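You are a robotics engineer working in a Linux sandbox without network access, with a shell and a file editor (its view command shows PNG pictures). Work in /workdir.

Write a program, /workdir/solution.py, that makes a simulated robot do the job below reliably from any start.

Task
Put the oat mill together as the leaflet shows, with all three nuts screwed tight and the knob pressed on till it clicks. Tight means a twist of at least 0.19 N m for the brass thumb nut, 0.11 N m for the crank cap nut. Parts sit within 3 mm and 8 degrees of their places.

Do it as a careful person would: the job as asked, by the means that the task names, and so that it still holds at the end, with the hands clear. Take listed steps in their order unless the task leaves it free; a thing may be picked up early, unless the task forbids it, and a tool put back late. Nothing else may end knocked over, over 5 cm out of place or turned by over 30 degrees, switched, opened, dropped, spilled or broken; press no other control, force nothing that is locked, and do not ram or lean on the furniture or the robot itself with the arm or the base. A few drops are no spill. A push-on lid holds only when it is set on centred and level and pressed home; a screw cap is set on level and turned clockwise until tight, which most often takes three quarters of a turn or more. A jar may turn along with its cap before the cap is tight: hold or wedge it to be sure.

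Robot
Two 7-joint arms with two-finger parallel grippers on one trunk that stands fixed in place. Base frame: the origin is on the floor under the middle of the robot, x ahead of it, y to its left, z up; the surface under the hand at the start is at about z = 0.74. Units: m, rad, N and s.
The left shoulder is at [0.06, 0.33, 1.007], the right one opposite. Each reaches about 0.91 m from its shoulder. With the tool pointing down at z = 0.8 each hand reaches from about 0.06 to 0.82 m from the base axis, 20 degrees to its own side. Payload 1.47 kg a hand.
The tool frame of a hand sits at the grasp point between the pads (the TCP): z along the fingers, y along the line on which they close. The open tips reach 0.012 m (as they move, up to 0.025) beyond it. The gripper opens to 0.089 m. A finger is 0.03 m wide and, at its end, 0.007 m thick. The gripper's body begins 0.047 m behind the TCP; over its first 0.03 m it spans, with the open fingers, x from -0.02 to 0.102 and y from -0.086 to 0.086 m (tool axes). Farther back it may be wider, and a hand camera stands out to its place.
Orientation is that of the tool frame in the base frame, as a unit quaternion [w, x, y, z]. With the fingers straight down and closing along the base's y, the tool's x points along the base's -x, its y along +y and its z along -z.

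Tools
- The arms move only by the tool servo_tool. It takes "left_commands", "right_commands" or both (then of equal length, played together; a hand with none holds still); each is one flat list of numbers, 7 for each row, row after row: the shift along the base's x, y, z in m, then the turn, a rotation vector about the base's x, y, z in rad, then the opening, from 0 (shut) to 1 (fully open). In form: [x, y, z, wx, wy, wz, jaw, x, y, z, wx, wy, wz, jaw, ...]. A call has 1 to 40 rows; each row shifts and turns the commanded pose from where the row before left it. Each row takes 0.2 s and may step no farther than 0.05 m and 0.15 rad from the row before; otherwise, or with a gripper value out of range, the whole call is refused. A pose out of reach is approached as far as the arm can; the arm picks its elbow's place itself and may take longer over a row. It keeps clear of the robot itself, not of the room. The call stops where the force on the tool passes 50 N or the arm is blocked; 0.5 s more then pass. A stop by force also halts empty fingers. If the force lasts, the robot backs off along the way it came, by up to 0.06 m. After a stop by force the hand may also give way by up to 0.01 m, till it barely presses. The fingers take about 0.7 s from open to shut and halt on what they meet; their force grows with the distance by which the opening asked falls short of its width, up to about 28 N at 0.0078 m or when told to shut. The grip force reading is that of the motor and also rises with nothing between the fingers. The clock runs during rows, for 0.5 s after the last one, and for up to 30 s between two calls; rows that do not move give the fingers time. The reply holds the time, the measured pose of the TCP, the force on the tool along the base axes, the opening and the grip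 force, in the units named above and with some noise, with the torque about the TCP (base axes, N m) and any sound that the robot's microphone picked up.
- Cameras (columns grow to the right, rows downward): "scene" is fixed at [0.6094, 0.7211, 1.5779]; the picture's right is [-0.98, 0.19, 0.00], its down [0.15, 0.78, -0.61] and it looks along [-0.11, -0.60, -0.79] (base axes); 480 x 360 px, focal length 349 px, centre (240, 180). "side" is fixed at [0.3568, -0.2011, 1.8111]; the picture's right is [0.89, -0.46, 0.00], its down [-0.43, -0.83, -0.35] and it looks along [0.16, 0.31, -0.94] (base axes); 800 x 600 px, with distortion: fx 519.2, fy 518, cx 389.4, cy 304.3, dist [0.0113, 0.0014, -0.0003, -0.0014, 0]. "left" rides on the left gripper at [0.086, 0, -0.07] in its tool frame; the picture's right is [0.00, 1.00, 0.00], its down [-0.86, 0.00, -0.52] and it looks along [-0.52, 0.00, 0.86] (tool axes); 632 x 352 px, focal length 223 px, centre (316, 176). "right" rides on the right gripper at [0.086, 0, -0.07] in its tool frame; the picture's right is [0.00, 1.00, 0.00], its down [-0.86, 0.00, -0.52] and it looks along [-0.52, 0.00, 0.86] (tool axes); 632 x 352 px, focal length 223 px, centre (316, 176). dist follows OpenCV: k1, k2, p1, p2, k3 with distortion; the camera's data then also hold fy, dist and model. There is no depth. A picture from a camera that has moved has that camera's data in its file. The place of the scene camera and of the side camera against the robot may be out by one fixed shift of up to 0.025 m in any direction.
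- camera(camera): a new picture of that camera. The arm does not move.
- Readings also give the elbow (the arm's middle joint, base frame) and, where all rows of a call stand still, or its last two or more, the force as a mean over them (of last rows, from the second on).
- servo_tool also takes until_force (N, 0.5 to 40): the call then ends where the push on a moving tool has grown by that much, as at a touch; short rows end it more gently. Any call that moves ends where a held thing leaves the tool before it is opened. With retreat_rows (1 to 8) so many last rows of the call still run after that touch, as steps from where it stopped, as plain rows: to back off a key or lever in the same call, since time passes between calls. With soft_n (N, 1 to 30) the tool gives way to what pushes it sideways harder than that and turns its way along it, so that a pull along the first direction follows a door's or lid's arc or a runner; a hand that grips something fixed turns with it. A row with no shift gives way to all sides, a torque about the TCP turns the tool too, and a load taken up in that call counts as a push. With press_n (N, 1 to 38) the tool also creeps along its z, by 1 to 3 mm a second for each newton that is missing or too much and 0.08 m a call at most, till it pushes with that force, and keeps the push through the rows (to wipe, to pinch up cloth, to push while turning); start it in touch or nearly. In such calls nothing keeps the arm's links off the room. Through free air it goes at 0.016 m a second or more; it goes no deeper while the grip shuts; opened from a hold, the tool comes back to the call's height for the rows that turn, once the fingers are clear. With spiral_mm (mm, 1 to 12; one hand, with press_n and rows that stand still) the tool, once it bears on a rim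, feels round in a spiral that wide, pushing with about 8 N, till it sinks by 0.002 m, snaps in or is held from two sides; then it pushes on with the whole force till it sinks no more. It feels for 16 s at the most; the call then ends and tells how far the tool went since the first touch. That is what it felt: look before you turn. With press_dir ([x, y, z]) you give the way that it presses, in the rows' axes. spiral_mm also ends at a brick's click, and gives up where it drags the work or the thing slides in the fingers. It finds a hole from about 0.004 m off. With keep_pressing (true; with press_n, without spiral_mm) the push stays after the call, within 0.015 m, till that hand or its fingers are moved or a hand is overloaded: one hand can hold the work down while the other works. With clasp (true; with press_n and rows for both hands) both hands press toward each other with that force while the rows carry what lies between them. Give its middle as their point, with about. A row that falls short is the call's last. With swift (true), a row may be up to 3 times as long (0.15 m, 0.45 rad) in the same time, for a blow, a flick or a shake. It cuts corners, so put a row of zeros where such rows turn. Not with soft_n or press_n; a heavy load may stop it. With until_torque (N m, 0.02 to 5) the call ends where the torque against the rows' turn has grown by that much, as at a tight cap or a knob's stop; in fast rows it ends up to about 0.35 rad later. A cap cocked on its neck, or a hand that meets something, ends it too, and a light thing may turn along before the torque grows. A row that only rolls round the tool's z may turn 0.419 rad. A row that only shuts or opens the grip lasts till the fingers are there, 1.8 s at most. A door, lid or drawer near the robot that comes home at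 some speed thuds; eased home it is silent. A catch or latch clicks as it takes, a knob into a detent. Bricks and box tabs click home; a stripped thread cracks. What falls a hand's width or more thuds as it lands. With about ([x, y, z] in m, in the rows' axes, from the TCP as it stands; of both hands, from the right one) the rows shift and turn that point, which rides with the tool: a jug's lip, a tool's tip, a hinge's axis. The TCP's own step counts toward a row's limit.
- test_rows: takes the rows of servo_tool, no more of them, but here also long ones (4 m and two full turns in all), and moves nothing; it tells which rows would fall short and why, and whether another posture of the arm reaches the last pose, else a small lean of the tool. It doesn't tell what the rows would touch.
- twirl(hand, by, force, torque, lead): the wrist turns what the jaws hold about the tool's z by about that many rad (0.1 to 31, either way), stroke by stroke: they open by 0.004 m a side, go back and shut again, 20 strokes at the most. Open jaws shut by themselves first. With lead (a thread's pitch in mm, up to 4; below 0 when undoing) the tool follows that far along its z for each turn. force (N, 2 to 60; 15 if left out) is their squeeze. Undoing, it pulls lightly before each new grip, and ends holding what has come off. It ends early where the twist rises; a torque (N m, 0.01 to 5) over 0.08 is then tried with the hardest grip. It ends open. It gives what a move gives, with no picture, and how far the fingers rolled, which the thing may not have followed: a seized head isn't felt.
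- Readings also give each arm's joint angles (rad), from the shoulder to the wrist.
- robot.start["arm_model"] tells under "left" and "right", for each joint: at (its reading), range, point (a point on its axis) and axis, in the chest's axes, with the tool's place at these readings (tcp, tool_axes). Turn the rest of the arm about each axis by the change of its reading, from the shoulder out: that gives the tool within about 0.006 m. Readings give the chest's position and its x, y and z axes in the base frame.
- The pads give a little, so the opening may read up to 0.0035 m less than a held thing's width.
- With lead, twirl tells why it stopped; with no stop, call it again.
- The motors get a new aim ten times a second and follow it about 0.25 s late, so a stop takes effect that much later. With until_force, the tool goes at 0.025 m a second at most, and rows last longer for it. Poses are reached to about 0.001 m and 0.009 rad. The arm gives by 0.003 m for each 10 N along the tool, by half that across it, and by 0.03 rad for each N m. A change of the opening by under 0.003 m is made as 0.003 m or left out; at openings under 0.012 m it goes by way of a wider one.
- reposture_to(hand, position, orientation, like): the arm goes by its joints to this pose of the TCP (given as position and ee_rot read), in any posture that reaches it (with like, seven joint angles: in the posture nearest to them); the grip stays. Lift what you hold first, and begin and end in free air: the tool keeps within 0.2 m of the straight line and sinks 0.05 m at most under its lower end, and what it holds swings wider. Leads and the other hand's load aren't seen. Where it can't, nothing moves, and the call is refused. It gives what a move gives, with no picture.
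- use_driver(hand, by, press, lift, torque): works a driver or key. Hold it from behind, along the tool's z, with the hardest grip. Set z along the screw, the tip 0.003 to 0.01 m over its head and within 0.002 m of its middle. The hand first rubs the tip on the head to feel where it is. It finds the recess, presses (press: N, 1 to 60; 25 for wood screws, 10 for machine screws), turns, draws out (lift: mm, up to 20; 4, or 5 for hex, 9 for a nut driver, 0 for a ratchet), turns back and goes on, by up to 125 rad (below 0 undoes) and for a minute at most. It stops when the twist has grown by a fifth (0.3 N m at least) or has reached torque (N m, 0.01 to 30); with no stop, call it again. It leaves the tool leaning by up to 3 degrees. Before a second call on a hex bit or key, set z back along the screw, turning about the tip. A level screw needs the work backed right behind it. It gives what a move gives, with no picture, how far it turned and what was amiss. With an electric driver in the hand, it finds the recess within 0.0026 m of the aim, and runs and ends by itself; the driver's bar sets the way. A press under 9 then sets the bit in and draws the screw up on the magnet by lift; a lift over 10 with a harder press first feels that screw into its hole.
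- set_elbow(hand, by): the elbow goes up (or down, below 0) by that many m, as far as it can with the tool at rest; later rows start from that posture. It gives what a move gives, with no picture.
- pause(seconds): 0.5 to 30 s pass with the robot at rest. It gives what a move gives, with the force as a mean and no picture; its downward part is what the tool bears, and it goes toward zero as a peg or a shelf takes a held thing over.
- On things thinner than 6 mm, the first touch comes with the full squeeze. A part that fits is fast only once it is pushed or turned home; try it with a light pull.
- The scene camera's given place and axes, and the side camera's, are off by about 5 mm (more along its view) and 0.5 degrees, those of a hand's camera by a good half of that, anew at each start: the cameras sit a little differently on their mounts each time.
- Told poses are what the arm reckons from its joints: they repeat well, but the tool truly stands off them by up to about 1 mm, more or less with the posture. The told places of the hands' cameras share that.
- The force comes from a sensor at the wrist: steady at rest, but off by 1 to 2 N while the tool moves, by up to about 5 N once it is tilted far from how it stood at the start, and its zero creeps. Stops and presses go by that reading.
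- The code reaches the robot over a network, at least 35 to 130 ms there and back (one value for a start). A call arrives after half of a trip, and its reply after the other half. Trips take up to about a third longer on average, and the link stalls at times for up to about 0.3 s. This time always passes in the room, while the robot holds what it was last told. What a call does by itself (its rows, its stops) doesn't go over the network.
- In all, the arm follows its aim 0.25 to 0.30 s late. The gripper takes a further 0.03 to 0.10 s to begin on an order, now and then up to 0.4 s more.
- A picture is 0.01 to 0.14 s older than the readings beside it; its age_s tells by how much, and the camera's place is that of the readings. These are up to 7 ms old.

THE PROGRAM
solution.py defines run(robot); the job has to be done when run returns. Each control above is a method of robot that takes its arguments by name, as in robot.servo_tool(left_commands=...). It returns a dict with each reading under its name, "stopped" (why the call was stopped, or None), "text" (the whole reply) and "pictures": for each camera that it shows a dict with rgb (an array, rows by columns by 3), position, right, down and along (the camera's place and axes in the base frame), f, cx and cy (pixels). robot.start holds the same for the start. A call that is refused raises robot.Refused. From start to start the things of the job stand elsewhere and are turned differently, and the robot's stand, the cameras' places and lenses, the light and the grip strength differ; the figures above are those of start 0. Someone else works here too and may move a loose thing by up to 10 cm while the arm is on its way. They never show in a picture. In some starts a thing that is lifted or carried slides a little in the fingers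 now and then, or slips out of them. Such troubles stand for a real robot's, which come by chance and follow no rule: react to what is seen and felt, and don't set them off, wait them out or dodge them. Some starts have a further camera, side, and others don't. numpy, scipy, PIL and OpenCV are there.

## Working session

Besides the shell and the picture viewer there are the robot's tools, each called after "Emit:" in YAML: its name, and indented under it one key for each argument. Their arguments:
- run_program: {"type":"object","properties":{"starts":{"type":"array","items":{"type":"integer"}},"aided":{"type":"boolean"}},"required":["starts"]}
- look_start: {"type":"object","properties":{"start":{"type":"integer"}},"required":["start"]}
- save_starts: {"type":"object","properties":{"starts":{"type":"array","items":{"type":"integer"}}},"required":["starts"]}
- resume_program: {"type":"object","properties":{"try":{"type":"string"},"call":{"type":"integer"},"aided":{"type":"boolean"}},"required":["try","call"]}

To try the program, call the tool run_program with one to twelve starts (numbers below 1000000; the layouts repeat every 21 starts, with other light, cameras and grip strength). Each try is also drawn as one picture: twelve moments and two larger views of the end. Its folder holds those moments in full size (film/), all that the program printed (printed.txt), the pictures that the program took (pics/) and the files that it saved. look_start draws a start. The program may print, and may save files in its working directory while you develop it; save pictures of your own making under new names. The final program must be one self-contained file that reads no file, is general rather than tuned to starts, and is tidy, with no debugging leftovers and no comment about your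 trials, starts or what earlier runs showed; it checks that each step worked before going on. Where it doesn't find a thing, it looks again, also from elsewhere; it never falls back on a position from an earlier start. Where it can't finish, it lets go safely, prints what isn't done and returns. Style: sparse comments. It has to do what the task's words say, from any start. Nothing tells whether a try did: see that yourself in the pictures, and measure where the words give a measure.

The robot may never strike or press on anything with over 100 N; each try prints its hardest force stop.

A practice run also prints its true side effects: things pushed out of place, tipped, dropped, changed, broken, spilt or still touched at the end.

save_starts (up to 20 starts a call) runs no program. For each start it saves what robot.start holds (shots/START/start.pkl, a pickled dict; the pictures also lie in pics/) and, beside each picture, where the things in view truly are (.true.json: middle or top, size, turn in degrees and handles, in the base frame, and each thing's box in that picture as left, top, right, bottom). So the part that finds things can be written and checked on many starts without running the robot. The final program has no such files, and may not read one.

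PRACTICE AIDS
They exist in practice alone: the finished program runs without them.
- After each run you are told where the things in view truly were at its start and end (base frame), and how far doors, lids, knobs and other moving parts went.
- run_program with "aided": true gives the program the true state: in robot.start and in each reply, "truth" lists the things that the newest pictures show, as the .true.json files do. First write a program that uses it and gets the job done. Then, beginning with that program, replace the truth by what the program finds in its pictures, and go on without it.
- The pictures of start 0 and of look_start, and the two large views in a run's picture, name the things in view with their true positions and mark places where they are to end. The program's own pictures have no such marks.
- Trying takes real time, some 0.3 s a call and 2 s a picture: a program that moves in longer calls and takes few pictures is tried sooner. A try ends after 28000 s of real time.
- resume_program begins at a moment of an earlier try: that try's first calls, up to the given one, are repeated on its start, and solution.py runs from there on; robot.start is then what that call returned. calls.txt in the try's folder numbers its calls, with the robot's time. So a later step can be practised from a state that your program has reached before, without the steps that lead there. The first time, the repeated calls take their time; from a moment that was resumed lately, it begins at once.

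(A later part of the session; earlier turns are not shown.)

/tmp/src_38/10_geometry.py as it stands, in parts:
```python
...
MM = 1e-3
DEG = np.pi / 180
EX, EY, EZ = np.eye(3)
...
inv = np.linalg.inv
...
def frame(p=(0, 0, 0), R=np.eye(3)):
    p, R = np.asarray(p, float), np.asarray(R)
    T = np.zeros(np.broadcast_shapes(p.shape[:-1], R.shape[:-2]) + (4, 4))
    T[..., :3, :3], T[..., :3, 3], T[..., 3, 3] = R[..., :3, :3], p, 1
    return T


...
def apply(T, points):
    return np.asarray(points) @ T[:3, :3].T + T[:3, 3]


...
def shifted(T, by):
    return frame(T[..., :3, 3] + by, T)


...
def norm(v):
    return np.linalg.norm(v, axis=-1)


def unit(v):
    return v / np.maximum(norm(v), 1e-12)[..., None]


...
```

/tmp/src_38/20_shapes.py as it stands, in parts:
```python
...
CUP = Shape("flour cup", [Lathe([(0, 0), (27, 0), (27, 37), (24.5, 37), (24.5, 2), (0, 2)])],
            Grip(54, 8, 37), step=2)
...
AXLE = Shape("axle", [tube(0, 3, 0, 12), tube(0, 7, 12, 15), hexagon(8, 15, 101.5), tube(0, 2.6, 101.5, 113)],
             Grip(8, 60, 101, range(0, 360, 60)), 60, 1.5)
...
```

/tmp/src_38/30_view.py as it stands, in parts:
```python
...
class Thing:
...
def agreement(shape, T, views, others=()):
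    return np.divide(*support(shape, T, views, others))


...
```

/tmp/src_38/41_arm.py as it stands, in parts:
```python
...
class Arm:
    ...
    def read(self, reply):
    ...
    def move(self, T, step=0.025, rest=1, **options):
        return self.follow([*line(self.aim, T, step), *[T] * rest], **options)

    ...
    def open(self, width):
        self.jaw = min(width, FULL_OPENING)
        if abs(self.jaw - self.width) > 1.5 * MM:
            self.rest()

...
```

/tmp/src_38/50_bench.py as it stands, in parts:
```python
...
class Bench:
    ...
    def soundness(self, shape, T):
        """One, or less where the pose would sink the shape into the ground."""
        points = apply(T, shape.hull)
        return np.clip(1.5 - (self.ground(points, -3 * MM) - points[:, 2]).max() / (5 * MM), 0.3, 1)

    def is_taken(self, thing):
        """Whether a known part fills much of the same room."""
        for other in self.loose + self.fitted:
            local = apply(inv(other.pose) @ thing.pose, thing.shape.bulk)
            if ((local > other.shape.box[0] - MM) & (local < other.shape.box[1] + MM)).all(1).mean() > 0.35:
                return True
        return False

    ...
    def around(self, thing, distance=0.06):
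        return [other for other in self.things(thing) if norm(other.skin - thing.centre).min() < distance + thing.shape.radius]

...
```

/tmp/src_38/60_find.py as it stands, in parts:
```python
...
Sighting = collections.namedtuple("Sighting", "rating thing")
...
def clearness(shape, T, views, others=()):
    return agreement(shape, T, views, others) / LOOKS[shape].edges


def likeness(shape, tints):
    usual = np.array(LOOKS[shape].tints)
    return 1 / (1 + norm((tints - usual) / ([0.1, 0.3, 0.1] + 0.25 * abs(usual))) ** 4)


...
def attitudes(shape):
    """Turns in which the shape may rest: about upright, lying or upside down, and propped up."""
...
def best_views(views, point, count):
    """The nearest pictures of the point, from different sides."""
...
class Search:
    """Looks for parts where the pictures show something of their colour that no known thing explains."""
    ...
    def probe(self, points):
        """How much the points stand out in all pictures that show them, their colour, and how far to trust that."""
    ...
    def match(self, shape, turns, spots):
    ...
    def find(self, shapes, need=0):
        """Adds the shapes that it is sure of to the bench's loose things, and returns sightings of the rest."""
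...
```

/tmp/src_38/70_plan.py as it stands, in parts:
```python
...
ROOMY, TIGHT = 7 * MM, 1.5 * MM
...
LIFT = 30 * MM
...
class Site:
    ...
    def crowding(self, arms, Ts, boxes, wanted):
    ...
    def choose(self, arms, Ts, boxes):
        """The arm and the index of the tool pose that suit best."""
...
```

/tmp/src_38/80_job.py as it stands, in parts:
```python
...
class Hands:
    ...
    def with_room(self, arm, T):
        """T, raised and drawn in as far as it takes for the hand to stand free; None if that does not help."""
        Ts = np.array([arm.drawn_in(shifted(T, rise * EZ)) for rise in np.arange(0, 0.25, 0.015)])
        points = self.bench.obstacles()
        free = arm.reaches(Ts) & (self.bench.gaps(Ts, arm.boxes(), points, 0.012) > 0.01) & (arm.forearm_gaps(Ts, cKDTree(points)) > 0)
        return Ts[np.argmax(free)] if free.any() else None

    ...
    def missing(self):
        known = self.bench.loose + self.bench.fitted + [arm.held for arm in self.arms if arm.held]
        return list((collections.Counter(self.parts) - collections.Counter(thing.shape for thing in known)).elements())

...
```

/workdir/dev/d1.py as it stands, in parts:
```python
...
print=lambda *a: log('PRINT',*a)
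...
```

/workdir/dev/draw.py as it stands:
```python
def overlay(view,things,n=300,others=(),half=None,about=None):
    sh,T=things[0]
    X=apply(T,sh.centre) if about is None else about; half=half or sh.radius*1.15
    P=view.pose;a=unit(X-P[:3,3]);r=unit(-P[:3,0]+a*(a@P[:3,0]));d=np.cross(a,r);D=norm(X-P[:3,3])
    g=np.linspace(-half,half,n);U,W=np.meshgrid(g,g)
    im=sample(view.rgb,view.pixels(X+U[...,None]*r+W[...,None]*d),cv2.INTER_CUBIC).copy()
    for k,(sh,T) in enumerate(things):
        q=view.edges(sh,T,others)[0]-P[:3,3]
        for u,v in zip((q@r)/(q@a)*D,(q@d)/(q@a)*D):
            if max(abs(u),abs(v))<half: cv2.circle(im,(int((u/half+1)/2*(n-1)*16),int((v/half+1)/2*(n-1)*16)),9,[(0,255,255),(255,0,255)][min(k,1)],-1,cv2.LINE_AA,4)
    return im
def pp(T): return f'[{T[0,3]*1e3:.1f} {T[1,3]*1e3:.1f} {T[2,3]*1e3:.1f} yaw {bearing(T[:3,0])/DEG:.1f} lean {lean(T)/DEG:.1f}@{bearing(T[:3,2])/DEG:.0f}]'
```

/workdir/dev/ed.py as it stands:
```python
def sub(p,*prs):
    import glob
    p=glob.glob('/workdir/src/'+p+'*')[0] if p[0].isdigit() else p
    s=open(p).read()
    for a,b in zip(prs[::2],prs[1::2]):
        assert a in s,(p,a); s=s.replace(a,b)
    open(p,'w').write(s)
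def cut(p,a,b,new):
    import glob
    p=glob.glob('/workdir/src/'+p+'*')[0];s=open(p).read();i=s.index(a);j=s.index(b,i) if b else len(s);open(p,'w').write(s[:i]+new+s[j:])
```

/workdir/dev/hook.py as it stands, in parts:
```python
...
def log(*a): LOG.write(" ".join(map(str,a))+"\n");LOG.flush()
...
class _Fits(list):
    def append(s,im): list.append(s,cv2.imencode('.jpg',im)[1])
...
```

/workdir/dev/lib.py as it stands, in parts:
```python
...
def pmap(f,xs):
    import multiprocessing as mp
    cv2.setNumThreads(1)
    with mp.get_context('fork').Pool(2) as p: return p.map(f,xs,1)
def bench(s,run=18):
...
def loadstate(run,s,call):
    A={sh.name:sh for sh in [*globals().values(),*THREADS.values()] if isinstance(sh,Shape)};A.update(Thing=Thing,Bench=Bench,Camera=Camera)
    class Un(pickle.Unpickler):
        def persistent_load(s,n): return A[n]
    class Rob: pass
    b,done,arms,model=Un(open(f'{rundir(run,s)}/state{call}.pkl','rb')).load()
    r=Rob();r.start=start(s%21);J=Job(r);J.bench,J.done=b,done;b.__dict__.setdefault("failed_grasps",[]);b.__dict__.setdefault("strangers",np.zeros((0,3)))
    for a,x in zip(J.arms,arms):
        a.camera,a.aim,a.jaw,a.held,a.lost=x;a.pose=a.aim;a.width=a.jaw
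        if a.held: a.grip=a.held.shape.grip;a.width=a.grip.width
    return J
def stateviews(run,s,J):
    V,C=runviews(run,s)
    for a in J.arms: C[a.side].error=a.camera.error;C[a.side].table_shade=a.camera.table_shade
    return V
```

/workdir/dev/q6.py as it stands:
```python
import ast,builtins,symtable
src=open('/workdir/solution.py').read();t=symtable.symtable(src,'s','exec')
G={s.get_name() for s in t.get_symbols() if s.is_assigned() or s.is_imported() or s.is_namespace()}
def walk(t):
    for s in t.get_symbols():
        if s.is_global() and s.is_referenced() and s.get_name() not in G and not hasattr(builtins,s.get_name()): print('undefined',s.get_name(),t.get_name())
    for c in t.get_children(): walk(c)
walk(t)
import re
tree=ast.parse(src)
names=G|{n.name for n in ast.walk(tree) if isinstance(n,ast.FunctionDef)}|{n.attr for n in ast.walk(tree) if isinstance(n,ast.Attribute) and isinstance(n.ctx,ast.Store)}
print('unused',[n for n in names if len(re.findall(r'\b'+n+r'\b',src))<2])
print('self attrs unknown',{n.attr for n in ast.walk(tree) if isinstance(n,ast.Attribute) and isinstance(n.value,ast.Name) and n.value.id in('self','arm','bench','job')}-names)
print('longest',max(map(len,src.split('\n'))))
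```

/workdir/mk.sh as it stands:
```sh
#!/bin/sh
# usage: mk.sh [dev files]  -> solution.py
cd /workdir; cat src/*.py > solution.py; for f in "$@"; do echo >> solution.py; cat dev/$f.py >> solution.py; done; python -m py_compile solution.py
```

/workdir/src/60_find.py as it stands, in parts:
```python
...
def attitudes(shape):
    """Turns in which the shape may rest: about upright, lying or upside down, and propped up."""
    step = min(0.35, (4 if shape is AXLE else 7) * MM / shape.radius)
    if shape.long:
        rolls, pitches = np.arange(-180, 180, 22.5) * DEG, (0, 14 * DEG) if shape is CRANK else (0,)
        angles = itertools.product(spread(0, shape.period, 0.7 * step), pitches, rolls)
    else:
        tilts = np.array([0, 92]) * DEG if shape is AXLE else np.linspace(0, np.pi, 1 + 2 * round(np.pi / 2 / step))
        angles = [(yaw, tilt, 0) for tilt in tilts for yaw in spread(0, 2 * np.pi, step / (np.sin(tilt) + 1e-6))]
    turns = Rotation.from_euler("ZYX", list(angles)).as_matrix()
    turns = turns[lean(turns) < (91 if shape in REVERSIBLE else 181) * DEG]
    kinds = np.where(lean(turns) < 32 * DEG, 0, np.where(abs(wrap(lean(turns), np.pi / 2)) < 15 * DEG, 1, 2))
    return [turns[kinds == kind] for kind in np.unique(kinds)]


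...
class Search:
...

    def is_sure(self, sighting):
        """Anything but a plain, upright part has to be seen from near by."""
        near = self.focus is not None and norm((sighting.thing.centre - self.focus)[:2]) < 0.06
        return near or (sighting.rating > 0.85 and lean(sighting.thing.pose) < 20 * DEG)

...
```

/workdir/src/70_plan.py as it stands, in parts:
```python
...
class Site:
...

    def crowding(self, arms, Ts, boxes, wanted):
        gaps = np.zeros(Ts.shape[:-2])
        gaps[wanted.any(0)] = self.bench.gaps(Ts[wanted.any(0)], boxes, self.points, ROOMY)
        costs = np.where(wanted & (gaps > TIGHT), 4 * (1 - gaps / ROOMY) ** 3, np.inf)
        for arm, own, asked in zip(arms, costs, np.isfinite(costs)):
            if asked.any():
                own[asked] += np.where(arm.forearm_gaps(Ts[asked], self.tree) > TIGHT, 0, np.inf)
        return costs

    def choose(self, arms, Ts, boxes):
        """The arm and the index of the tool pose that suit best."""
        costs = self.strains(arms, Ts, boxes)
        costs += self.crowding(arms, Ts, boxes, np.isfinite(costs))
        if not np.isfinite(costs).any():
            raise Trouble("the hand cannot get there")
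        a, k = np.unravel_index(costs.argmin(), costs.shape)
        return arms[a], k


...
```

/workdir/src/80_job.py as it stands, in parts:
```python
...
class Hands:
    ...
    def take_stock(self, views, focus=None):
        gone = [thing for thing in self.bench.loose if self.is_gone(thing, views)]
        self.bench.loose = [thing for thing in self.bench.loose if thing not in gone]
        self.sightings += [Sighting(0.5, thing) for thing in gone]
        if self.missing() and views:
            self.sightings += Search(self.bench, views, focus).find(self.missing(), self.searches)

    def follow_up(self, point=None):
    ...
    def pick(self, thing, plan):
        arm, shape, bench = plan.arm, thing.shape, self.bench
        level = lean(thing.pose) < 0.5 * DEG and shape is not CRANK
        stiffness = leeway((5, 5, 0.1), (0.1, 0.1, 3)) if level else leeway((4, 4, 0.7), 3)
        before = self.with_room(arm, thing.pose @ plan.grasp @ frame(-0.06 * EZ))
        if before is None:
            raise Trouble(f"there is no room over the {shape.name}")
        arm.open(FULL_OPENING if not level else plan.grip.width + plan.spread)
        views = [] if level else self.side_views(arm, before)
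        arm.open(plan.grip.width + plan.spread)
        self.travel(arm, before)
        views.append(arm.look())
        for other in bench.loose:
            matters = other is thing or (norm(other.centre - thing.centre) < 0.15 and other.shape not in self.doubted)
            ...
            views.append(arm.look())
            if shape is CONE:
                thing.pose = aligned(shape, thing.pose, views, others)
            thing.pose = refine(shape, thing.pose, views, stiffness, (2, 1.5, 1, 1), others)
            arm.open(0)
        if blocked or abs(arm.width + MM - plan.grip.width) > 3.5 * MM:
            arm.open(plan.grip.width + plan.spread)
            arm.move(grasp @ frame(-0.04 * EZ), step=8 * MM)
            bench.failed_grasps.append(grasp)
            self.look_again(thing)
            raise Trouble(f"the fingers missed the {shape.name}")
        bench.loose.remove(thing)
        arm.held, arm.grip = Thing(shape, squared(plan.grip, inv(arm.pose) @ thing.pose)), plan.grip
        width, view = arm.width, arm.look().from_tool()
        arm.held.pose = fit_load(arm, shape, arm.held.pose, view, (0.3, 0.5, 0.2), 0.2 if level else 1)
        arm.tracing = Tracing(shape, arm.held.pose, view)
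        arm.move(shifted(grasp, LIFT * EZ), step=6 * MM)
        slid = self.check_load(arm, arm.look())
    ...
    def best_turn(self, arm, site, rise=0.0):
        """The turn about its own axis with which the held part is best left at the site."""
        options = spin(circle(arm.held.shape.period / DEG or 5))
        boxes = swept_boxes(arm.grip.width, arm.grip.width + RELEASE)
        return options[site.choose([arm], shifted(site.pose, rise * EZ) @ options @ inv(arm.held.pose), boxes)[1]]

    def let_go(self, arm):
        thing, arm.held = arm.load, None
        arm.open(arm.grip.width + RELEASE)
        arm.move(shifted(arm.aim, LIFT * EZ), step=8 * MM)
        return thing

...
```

View /workdir/v/a.png

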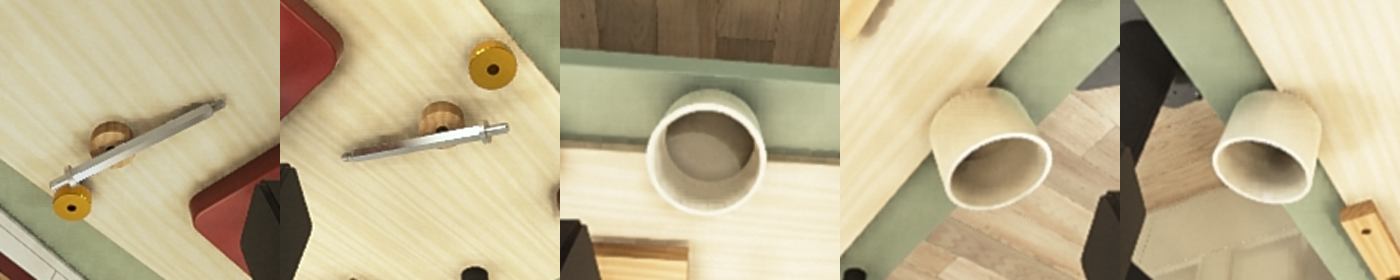

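```bash
cd /workdir; grep -n "def soundness" -A14 src/50_bench.py </dev/null | cut -c1-150; cd dev; cat > q10.py <<'E'
from lib import *
import re
def st(s,pat): return int(re.findall(pat+r' call (\d+)',open(f'/workdir/runs/038_start{s}/log.txt').read())[1])
def parts(S,sh,T):
    vs=best_views(S.views,apply(T,sh.centre),10);o=S.bench.around(Thing(sh,T),.08)
    f,_,tr=S.probe(apply(T,sh.hull-MM*unit(sh.hull-sh.centre)))
    return np.round([clearness(sh,T,vs,o),S.bench.soundness(sh,T),np.percentile(f[tr>.3],20) if (tr>.3).any() else 0,(tr>.3).mean(),likeness(sh,np.median(S.probe(apply(T,sh.bulk))[1],axis=0))],2)
def go(a):
    s,pat,sh,lo,p=a;J=loadstate(38,s,st(s,pat));V=stateviews(38,s,J)[lo:lo+6];p=np.array(p);S=Search(J.bench,V,p);out=[str(J.bench.extent.round(2).tolist())]
    spots=S.spots[norm((S.spots-p)[...,:2])<.02]
    A=list(attitudes(sh))
    if sh is AXLE: A=[Rotation.from_euler('ZY',[(y,t) for t in (78,106) for y in range(0,360,4)],degrees=True).as_matrix()]
    for turns in A[:2]:
        r,t=S.match(sh,turns,spots);out.append(f'{s} {r:.2f} {pp(t.pose)} {parts(S,sh,t.pose)} {J.bench.is_taken(t)}')
    out.append(str([(t.shape.name[:6],np.int32(t.centre*1e3).tolist()) for t in J.bench.loose if norm(t.centre-p)<.08]))
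    return '\n'.join(out)
print(*pmap(go,[(134,'STEP 0 flour cup',CUP,44,(.411,.132,.74)),(124,'STEP 5 axle',AXLE,79,(.666,-.12,.74))]),sep='\n')
J=loadstate(38,123,int(re.findall(r'STEP 6 cone burr call (\d+)',open(f'/workdir/runs/038_start123/log.txt').read())[0]));b=J.bench;P=b.scenery[b.scenery[:,2]>.9];print(np.unique(P[:,1].round(2)),b.extent.round(2).tolist(),pp(b.board.pose))
E
python q10.py
```

```text
136:    def soundness(self, shape, T):
137-        """One, or less where the pose would sink the shape into the ground."""
138-        points = apply(T, shape.hull)
139-        return np.clip(1.5 - (self.ground(points, -3 * MM) - points[:, 2]).max() / (5 * MM), 0.3, 1)
140-
141-    def is_taken(self, thing):
142-        """Whether a known part fills much of the same room."""
143-        for other in self.loose + self.fitted:
144-            local = apply(inv(other.pose) @ thing.pose, thing.shape.bulk)
145-            if ((local > other.shape.box[0] - MM) & (local < other.shape.box[1] + MM)).all(1).mean() > 0.35:
146-                return True
147-        return False
148-
149-    def free_spots(self, shape, count):
150-        """Level places with room for the shape, near the mill and the robot; a slat has to lie as the board does."""multiprocessing.pool.RemoteTraceback: 
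"""
Traceback (most recent call last):
  File "/workdir/dev/q10.py", line 14, in go
    r,t=S.match(sh,turns,spots);out.append(f'{s} {r:.2f} {pp(t.pose)} {parts(S,sh,t.pose)} {J.bench.is_taken(t)}')
        ~~~~~~~^^^^^^^^^^^^^^^^
  File "solution", line 1279, in match
  File "solution", line 1279, in <lambda>
  File "solution", line 1264, in rate
  File "solution", line 1126, in likeness
KeyError: <lib.Shape object at 0x7f90f0d5ef50>
"""

The above exception was the direct cause of the following exception:

Traceback (most recent call last):
  File "/workdir/dev/q10.py", line 17, in <module>
    print(*pmap(go,[(134,'STEP 0 flour cup',CUP,44,(.411,.132,.74)),(124,'STEP 5 axle',AXLE,79,(.666,-.12,.74))]),sep='\n')
           ~~~~^^^^^^^^^^^^^^^^^^^^^^^^^^^^^^^^^^^^^^^^^^^^^^^^^^^^^^^^^^^^^^^^^^^^^^^^^^^^^^^^^^^^^^^^^^^^^^^^^^
  File "/workdir/dev/lib.py", line 36, in pmap
    with mp.get_context('fork').Pool(2) as p: return p.map(f,xs,1)
                                                     ~~~~~^^^^^^^^
KeyError: <lib.Shape object at 0x7f90f0d5ef50>
```

```bash
cd /workdir/dev; sed -i "s/s,pat,sh,lo,p=a;/s,pat,sh,lo,p=a;sh=globals()[sh];/; s/,CUP,44/,'CUP',44/; s/,AXLE,79/,'AXLE',79/" q10.py; python q10.py 2>&1 | tail -12 | cut -c1-200
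```

```text
[[-0.56, -0.2], [0.64, 0.56]]
134 0.00 [416.4 132.2 747.2 yaw -128.9 lean 14.4@179] [1.38 1.   0.7  1.   0.84] True
134 0.00 [416.4 132.2 747.2 yaw 154.3 lean 14.4@179] [1.38 1.   0.71 1.   0.85] True
[('hopper', [412, 131, 766])]
[[-0.56, -0.2], [0.64, 0.56]]
124 0.90 [718.1 -138.8 776.7 yaw -16.8 lean 102.5@161] [1.06 1.   0.83 1.   0.4 ] False
[('thumb ', [731, -110, 756])]
[-0.65 -0.64] [[-0.56, -0.2], [0.64, 0.56]] [636.4 -10.9 747.6 yaw -90.2 lean 0.0@32]
```

```bash
cd /workdir/dev; cat > e43.py <<'E'
from ed import *
sub('60','np.array([0, 92]) * DEG if shape is AXLE','np.array([0, 74, 92, 106]) * DEG if shape is AXLE',
'''    def is_sure(self, sighting):''','''    def contest(self, shape):
        """Gives up a known part of like size if the shape suits the pictures of its place better."""
        loose = self.bench.loose
        for rival in [thing for thing in loose if thing.shape is not shape and 0.8 < thing.shape.radius / shape.radius < 1.25]:
            loose.remove(rival)
            spots = self.spots[norm((self.spots - rival.centre)[..., :2]) < 9 * MM]
            rating, thing = max((self.match(shape, turns, spots) for turns in attitudes(shape)[:2]), key=by_rating)
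            views = best_views(self.views, rival.centre, 10)
            if rating > 0.8 and agreement(shape, thing.pose, views) > agreement(rival.shape, rival.pose, views) + 0.05:
                self.tried[shape, rival] = Sighting(rating, thing)
                return
            loose.append(rival)

    def is_sure(self, sighting):''')
sub('80','''            self.sightings += Search(self.bench, views, focus).find(self.missing(), self.searches)
''','''            search = Search(self.bench, views, focus)
            if focus is None:
                for shape in set(self.missing()):
                    search.contest(shape)
            self.sightings += search.find(self.missing(), self.searches)
''','''        before = self.with_room(arm, thing.pose @ plan.grasp @ frame(-0.06 * EZ))
''','''        bench.failed_grasps.append(thing.pose @ plan.grasp)
        before = self.with_room(arm, thing.pose @ plan.grasp @ frame(-0.06 * EZ))
''','''            bench.failed_grasps.append(grasp)
''','','''        arm.move(shifted(arm.aim, LIFT * EZ), step=8 * MM)
        return thing''','''        closing = arm.aim[:3, 1]
        arm.move(shifted(arm.aim, LIFT * unit(EZ - closing[2] * closing)), step=8 * MM)
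        return thing''','@ options @ inv(arm.held.pose), boxes)[1]]','@ options @ inv(arm.held.pose), boxes, 0)[1]]')
sub('70','def crowding(self, arms, Ts, boxes, wanted):','def crowding(self, arms, Ts, boxes, wanted, least=TIGHT):','wanted & (gaps > TIGHT)','wanted & (gaps > least)',
'self.tree) > TIGHT, 0','self.tree) > least, 0','def choose(self, arms, Ts, boxes):','def choose(self, arms, Ts, boxes, least=TIGHT):','costs += self.crowding(arms, Ts, boxes, np.isfinite(costs))','costs += self.crowding(arms, Ts, boxes, np.isfinite(costs), least)')
E
PYTHONPATH=. python e43.py; cd ..; sed -i 's/failed_grasps/tried_grasps/g' src/*.py dev/lib.py; ./mk.sh </dev/null; python dev/q6.py; grep -n "force stop\|passes\|50 N\|force on" runs/038_start131/log.txt </dev/null | cut -c1-200 | head -3; grep "PLAN knob" runs/038_start131/log.txt </dev/null | cut -c1-150 | head -2; dev/lg 038 131 800 816 140 | grep -v repos </dev/stdin | grep -B1 -A3 "uf6" | head -7; dev/pr 038 120 406 428 | cut -c1-300; dev/pr 038 122 494 625 | cut -c1-420; dev/pr 038 133 951 1000 | cut -c1-420
```

```text
unused ['__doc__', 'run']
self attrs unknown set()
longest 140
959:  #808 1731s r servo 3 [0. 0. 0.]  -> [ 815.4 -108.2  784.3] F [-1.2  0.3  4. ] w0.0 {'stopped': 'stopped in row 1 (right hand): the force on the tool passed its limit at 50 N (the readings are fr
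PLAN knob [819.6 -127.3 752.2 yaw 67.1 lean 85.3@64] cost 5.2 right pitch 89 w 37+16 VIA [578.8 46.3 758.9 yaw -172.9 lean 85.3@-176] cpu 184
PLAN knob [820.3 -108.1 751.9 yaw 50.8 lean 84.0@52] cost 9.1 right pitch 113 w 31+7 VIA [555.7 60.7 758.9 yaw -69.2 lean 84.0@-68] cpu 199
 #805 1727s r servo 1 [ 7.4 0.3 -19. ] -> [ 806.2 -105. 809.6] F [ 0.1 0.9 -0.3] w52.8
 #806 1730s r servo 12 [ 12.5 -5. -37.7] uf6} -> [ 814.4 -109.4 779.8] F [0. 0.7 0.5] w52.8 M [-0.08 0. 0. ] {'right hand out of reach, appr
 fit114 pick knob v[239, 240, 241, 242] [819.4 -127.6 752.8 yaw 71.9 lean 88.5@65] moved [-0.1 -0.1 -0. ] [-0.6 0.3 0.3] ag 0.66
 #808 1731s r servo 3 [0. 0. 0.] -> [ 815.4 -108.2 784.3] F [-1.2 0.3 4. ] w0.0 {'stopped': 'stopped in row 1 (right hand): the force on the
 #809 1733s r servo 3 [0. 0. 0.] -> [ 816.2 -108. 785.8] F [-0.6 0.3 3. ] w52.8
-0.4,-1.,-0.2:93.1 0.5,0.7,-0.1:94.0 
sunk ring burr 92.1 for 91.0 off [-1.1 -0.9]
sunk ring burr 92.1 for 96.0 off [0. 0.]
 0.1,-0.3,0.:91.4 0.,-0.5,0.1:91.2 0.3,-0.7,0.:91.3 0.2,-1.6,-1.:92.3 0.7,-0.8,1.9:91.1 0.8,-0.5,0.2:91.7
0.6,0.6,0.3:156.3 0.2,-0.7,-0.1:156.8 0.5,0.5,-0.2:156.3 0.3,0.4,-0.1:156.6 1.8,0.6,-0.1:156.8 1.1,-0.6,0.4:156.9 1.1,-0.1,-0.9:156.5 0.8,-0.7,-0.4:156.9 0.9,0.5,-0.7:156.6 1.4,1.,-0.:156.7 1.7,-0.3,-0.2:156.9 0.6,-0.6,0.4:156.7 1.3,-0.9,0.4:156.9 1.,0.5,0.5:157.0 1.,0.,0.6:156.9 1.,-0.2,0.8:157.2 0.8,1.,0.6:157.0 1.8,0.2,-0.1:156.4 1.6,-0.,-0.1:156.4 1.,0.9,-0.9:156.8 1.,-0.2,-1.:156.5 0.6,-0.9,-0.8:156.9 1.1,0.8,0.
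0.3,0.4,0.4:192.1 -0.4,0.8,0.:192.2 0.5,-0.7,0.:193.2 1.1,1.6,0.:185.7 -0.1,1.3,0.1:185.7 0.,0.8,0.1:184.8 0.2,1.5,-0.:184.8 -1.1,1.6,-0.2:185.0 -0.2,2.3,0.:185.0 0.4,2.1,0.:185.1 -1.2,2.1,-0.1:185.3 1.3,2.4,-0.1:184.8 1.9,1.9,-0.2:184.4 -2.4,2.3,-0.1:184.7 
sunk knob 183.4 for 182.0 off [3.6 2.3]
sunk knob 183.4 for 187.0 off [0. 0.]
 0.6,-0.3,-0.1:183.6 -0.7,-0.1,0.1:183.6 0.3,-0.1,0.1:183.5 -0.5,-0.3,0.1:183.5 0.,-1.2,0.1:184.2 -0.7,-1.6,-0.:183.7
```

```bash
cd /workdir; ls src dev | head -120; wc -l solution.py; cat dev/q10.py
```

```text
dev:
a1.py
ba.py
ba2.py
c1.py
c2.py
c3.py
c4.py
c5.py
c6.py
c7.py
c8.py
cache_b18_0.pkl
cache_b18_1.pkl
cache_b18_10.pkl
cache_b18_11.pkl
cache_b18_2.pkl
cache_b18_3.pkl
cache_b18_4.pkl
cache_b18_5.pkl
cache_b18_6.pkl
cache_b18_7.pkl
cache_b18_8.pkl
cache_b18_9.pkl
cal18.pkl
common.py
d1.py
draw.py
e1.py
e2.py
e3.py
e4.py
e40.py
e41.py
e42.py
e43.py
e5.py
e6.py
e7.py
e8.py
e9.py
ed.py
explib.py
expo.py
f1.py
f2.py
f3.py
fits.py
found18.pkl
hook.py
k1.py
k10.py
k2.py
k3.py
k4.py
k5.py
k6.py
k7.py
k8.py
k9.py
lg
lib.py
m1.py
mkres.py
p1.py
p2.py
pr
prep.py
q.py
q1.py
q10.py
q2.py
q3.py
q4.py
q5.py
q6.py
q7.py
q8.py
q9.py
r1.py
r2.py
r3.py
res.py
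sm
t1.py
t2.py
t3.py
t4.py
t5.py
true18.pkl
vs.py
world21.py
x1.py
x2.py

src:
10_geometry.py
15_hand.py
20_shapes.py
30_view.py
35_calibrate.py
40_kin.py
41_arm.py
50_bench.py
60_find.py
70_plan.py
80_job.py
90_mill.py
2325 solution.py
from lib import *
import re
def st(s,pat): return int(re.findall(pat+r' call (\d+)',open(f'/workdir/runs/038_start{s}/log.txt').read())[1])
def parts(S,sh,T):
    vs=best_views(S.views,apply(T,sh.centre),10);o=S.bench.around(Thing(sh,T),.08)
    f,_,tr=S.probe(apply(T,sh.hull-MM*unit(sh.hull-sh.centre)))
    return np.round([clearness(sh,T,vs,o),S.bench.soundness(sh,T),np.percentile(f[tr>.3],20) if (tr>.3).any() else 0,(tr>.3).mean(),likeness(sh,np.median(S.probe(apply(T,sh.bulk))[1],axis=0))],2)
def go(a):
    s,pat,sh,lo,p=a;sh=globals()[sh];J=loadstate(38,s,st(s,pat));V=stateviews(38,s,J)[lo:lo+6];p=np.array(p);S=Search(J.bench,V,p);out=[str(J.bench.extent.round(2).tolist())]
    spots=S.spots[norm((S.spots-p)[...,:2])<.02]
    A=list(attitudes(sh))
    if sh is AXLE: A=[Rotation.from_euler('ZY',[(y,t) for t in (78,106) for y in range(0,360,4)],degrees=True).as_matrix()]
    for turns in A[:2]:
        r,t=S.match(sh,turns,spots);out.append(f'{s} {r:.2f} {pp(t.pose)} {parts(S,sh,t.pose)} {J.bench.is_taken(t)}')
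    out.append(str([(t.shape.name[:6],np.int32(t.centre*1e3).tolist()) for t in J.bench.loose if norm(t.centre-p)<.08]))
    return '\n'.join(out)
print(*pmap(go,[(134,'STEP 0 flour cup','CUP',44,(.411,.132,.74)),(124,'STEP 5 axle','AXLE',79,(.666,-.12,.74))]),sep='\n')
J=loadstate(38,123,int(re.findall(r'STEP 6 cone burr call (\d+)',open(f'/workdir/runs/038_start123/log.txt').read())[0]));b=J.bench;P=b.scenery[b.scenery[:,2]>.9];print(np.unique(P[:,1].round(2)),b.extent.round(2).tolist(),pp(b.board.pose))
```

```bash
cd /workdir; diff -r /tmp/src_38 src </dev/null | head -200; grep -n "STEP" runs/038_start124/log.txt </dev/null | head -20; grep -n "STEP" runs/038_start134/log.txt </dev/null | head
```

```text
diff -r /tmp/src_38/50_bench.py src/50_bench.py
80c80
<         self.loose, self.fitted, self.failed_grasps = [], [], []
---
>         self.loose, self.fitted, self.tried_grasps = [], [], []
diff -r /tmp/src_38/60_find.py src/60_find.py
101c101
<         tilts = np.array([0, 92]) * DEG if shape is AXLE else np.linspace(0, np.pi, 1 + 2 * round(np.pi / 2 / step))
---
>         tilts = np.array([0, 74, 92, 106]) * DEG if shape is AXLE else np.linspace(0, np.pi, 1 + 2 * round(np.pi / 2 / step))
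220a221,233
> 
>     def contest(self, shape):
>         """Gives up a known part of like size if the shape suits the pictures of its place better."""
>         loose = self.bench.loose
>         for rival in [thing for thing in loose if thing.shape is not shape and 0.8 < thing.shape.radius / shape.radius < 1.25]:
>             loose.remove(rival)
>             spots = self.spots[norm((self.spots - rival.centre)[..., :2]) < 9 * MM]
>             rating, thing = max((self.match(shape, turns, spots) for turns in attitudes(shape)[:2]), key=by_rating)
>             views = best_views(self.views, rival.centre, 10)
>             if rating > 0.8 and agreement(shape, thing.pose, views) > agreement(rival.shape, rival.pose, views) + 0.05:
>                 self.tried[shape, rival] = Sighting(rating, thing)
>                 return
>             loose.append(rival)
diff -r /tmp/src_38/70_plan.py src/70_plan.py
59c59
<         for T in self.bench.failed_grasps:
---
>         for T in self.bench.tried_grasps:
63c63
<     def crowding(self, arms, Ts, boxes, wanted):
---
>     def crowding(self, arms, Ts, boxes, wanted, least=TIGHT):
66c66
<         costs = np.where(wanted & (gaps > TIGHT), 4 * (1 - gaps / ROOMY) ** 3, np.inf)
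---
>         costs = np.where(wanted & (gaps > least), 4 * (1 - gaps / ROOMY) ** 3, np.inf)
69c69
<                 own[asked] += np.where(arm.forearm_gaps(Ts[asked], self.tree) > TIGHT, 0, np.inf)
---
>                 own[asked] += np.where(arm.forearm_gaps(Ts[asked], self.tree) > least, 0, np.inf)
72c72
<     def choose(self, arms, Ts, boxes):
---
>     def choose(self, arms, Ts, boxes, least=TIGHT):
75c75
<         costs += self.crowding(arms, Ts, boxes, np.isfinite(costs))
---
>         costs += self.crowding(arms, Ts, boxes, np.isfinite(costs), least)
diff -r /tmp/src_38/80_job.py src/80_job.py
188c188,192
<             self.sightings += Search(self.bench, views, focus).find(self.missing(), self.searches)
---
>             search = Search(self.bench, views, focus)
>             if focus is None:
>                 for shape in set(self.missing()):
>                     search.contest(shape)
>             self.sightings += search.find(self.missing(), self.searches)
223a228
>         bench.tried_grasps.append(thing.pose @ plan.grasp)
253d257
<             bench.failed_grasps.append(grasp)
285c289
<         return options[site.choose([arm], shifted(site.pose, rise * EZ) @ options @ inv(arm.held.pose), boxes)[1]]
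---
>         return options[site.choose([arm], shifted(site.pose, rise * EZ) @ options @ inv(arm.held.pose), boxes, 0)[1]]
290c294,295
<         arm.move(shifted(arm.aim, LIFT * EZ), step=8 * MM)
---
>         closing = arm.aim[:3, 1]
>         arm.move(shifted(arm.aim, LIFT * unit(EZ - closing[2] * closing)), step=8 * MM)
diff -r /tmp/src_38/90_mill.py src/90_mill.py
392c392
<                 self.bench.failed_grasps.append(arm.pose)
---
>                 self.bench.tried_grasps.append(arm.pose)
417c417
<         self.bench.failed_grasps.clear()
---
>         self.bench.tried_grasps.clear()
77:STEP 0 flour cup call 100
115:STEP 1 flour sieve call 128
152:STEP 2 spacer post call 154
187:STEP 3 spacer post call 181
234:STEP 4 burr deck call 219
277:STEP 5 axle call 252
296:STEP 5 axle call 265
361:STEP 5 axle call 340
544:STEP 5 axle call 527
770:STEP 5 axle call 750
933:STEP 5 axle call 919
1090:STEP 5 axle call 1082
1247:STEP 5 axle call 1245
1394:STEP 5 axle call 1398
151:STEP 0 flour cup call 159
213:STEP 0 flour cup call 225
346:STEP 0 flour cup call 356
511:STEP 0 flour cup call 511
676:STEP 0 flour cup call 666
823:STEP 0 flour cup call 809
956:STEP 0 flour cup call 940
1121:STEP 0 flour cup call 1095
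1296:STEP 0 flour cup call 1258
```

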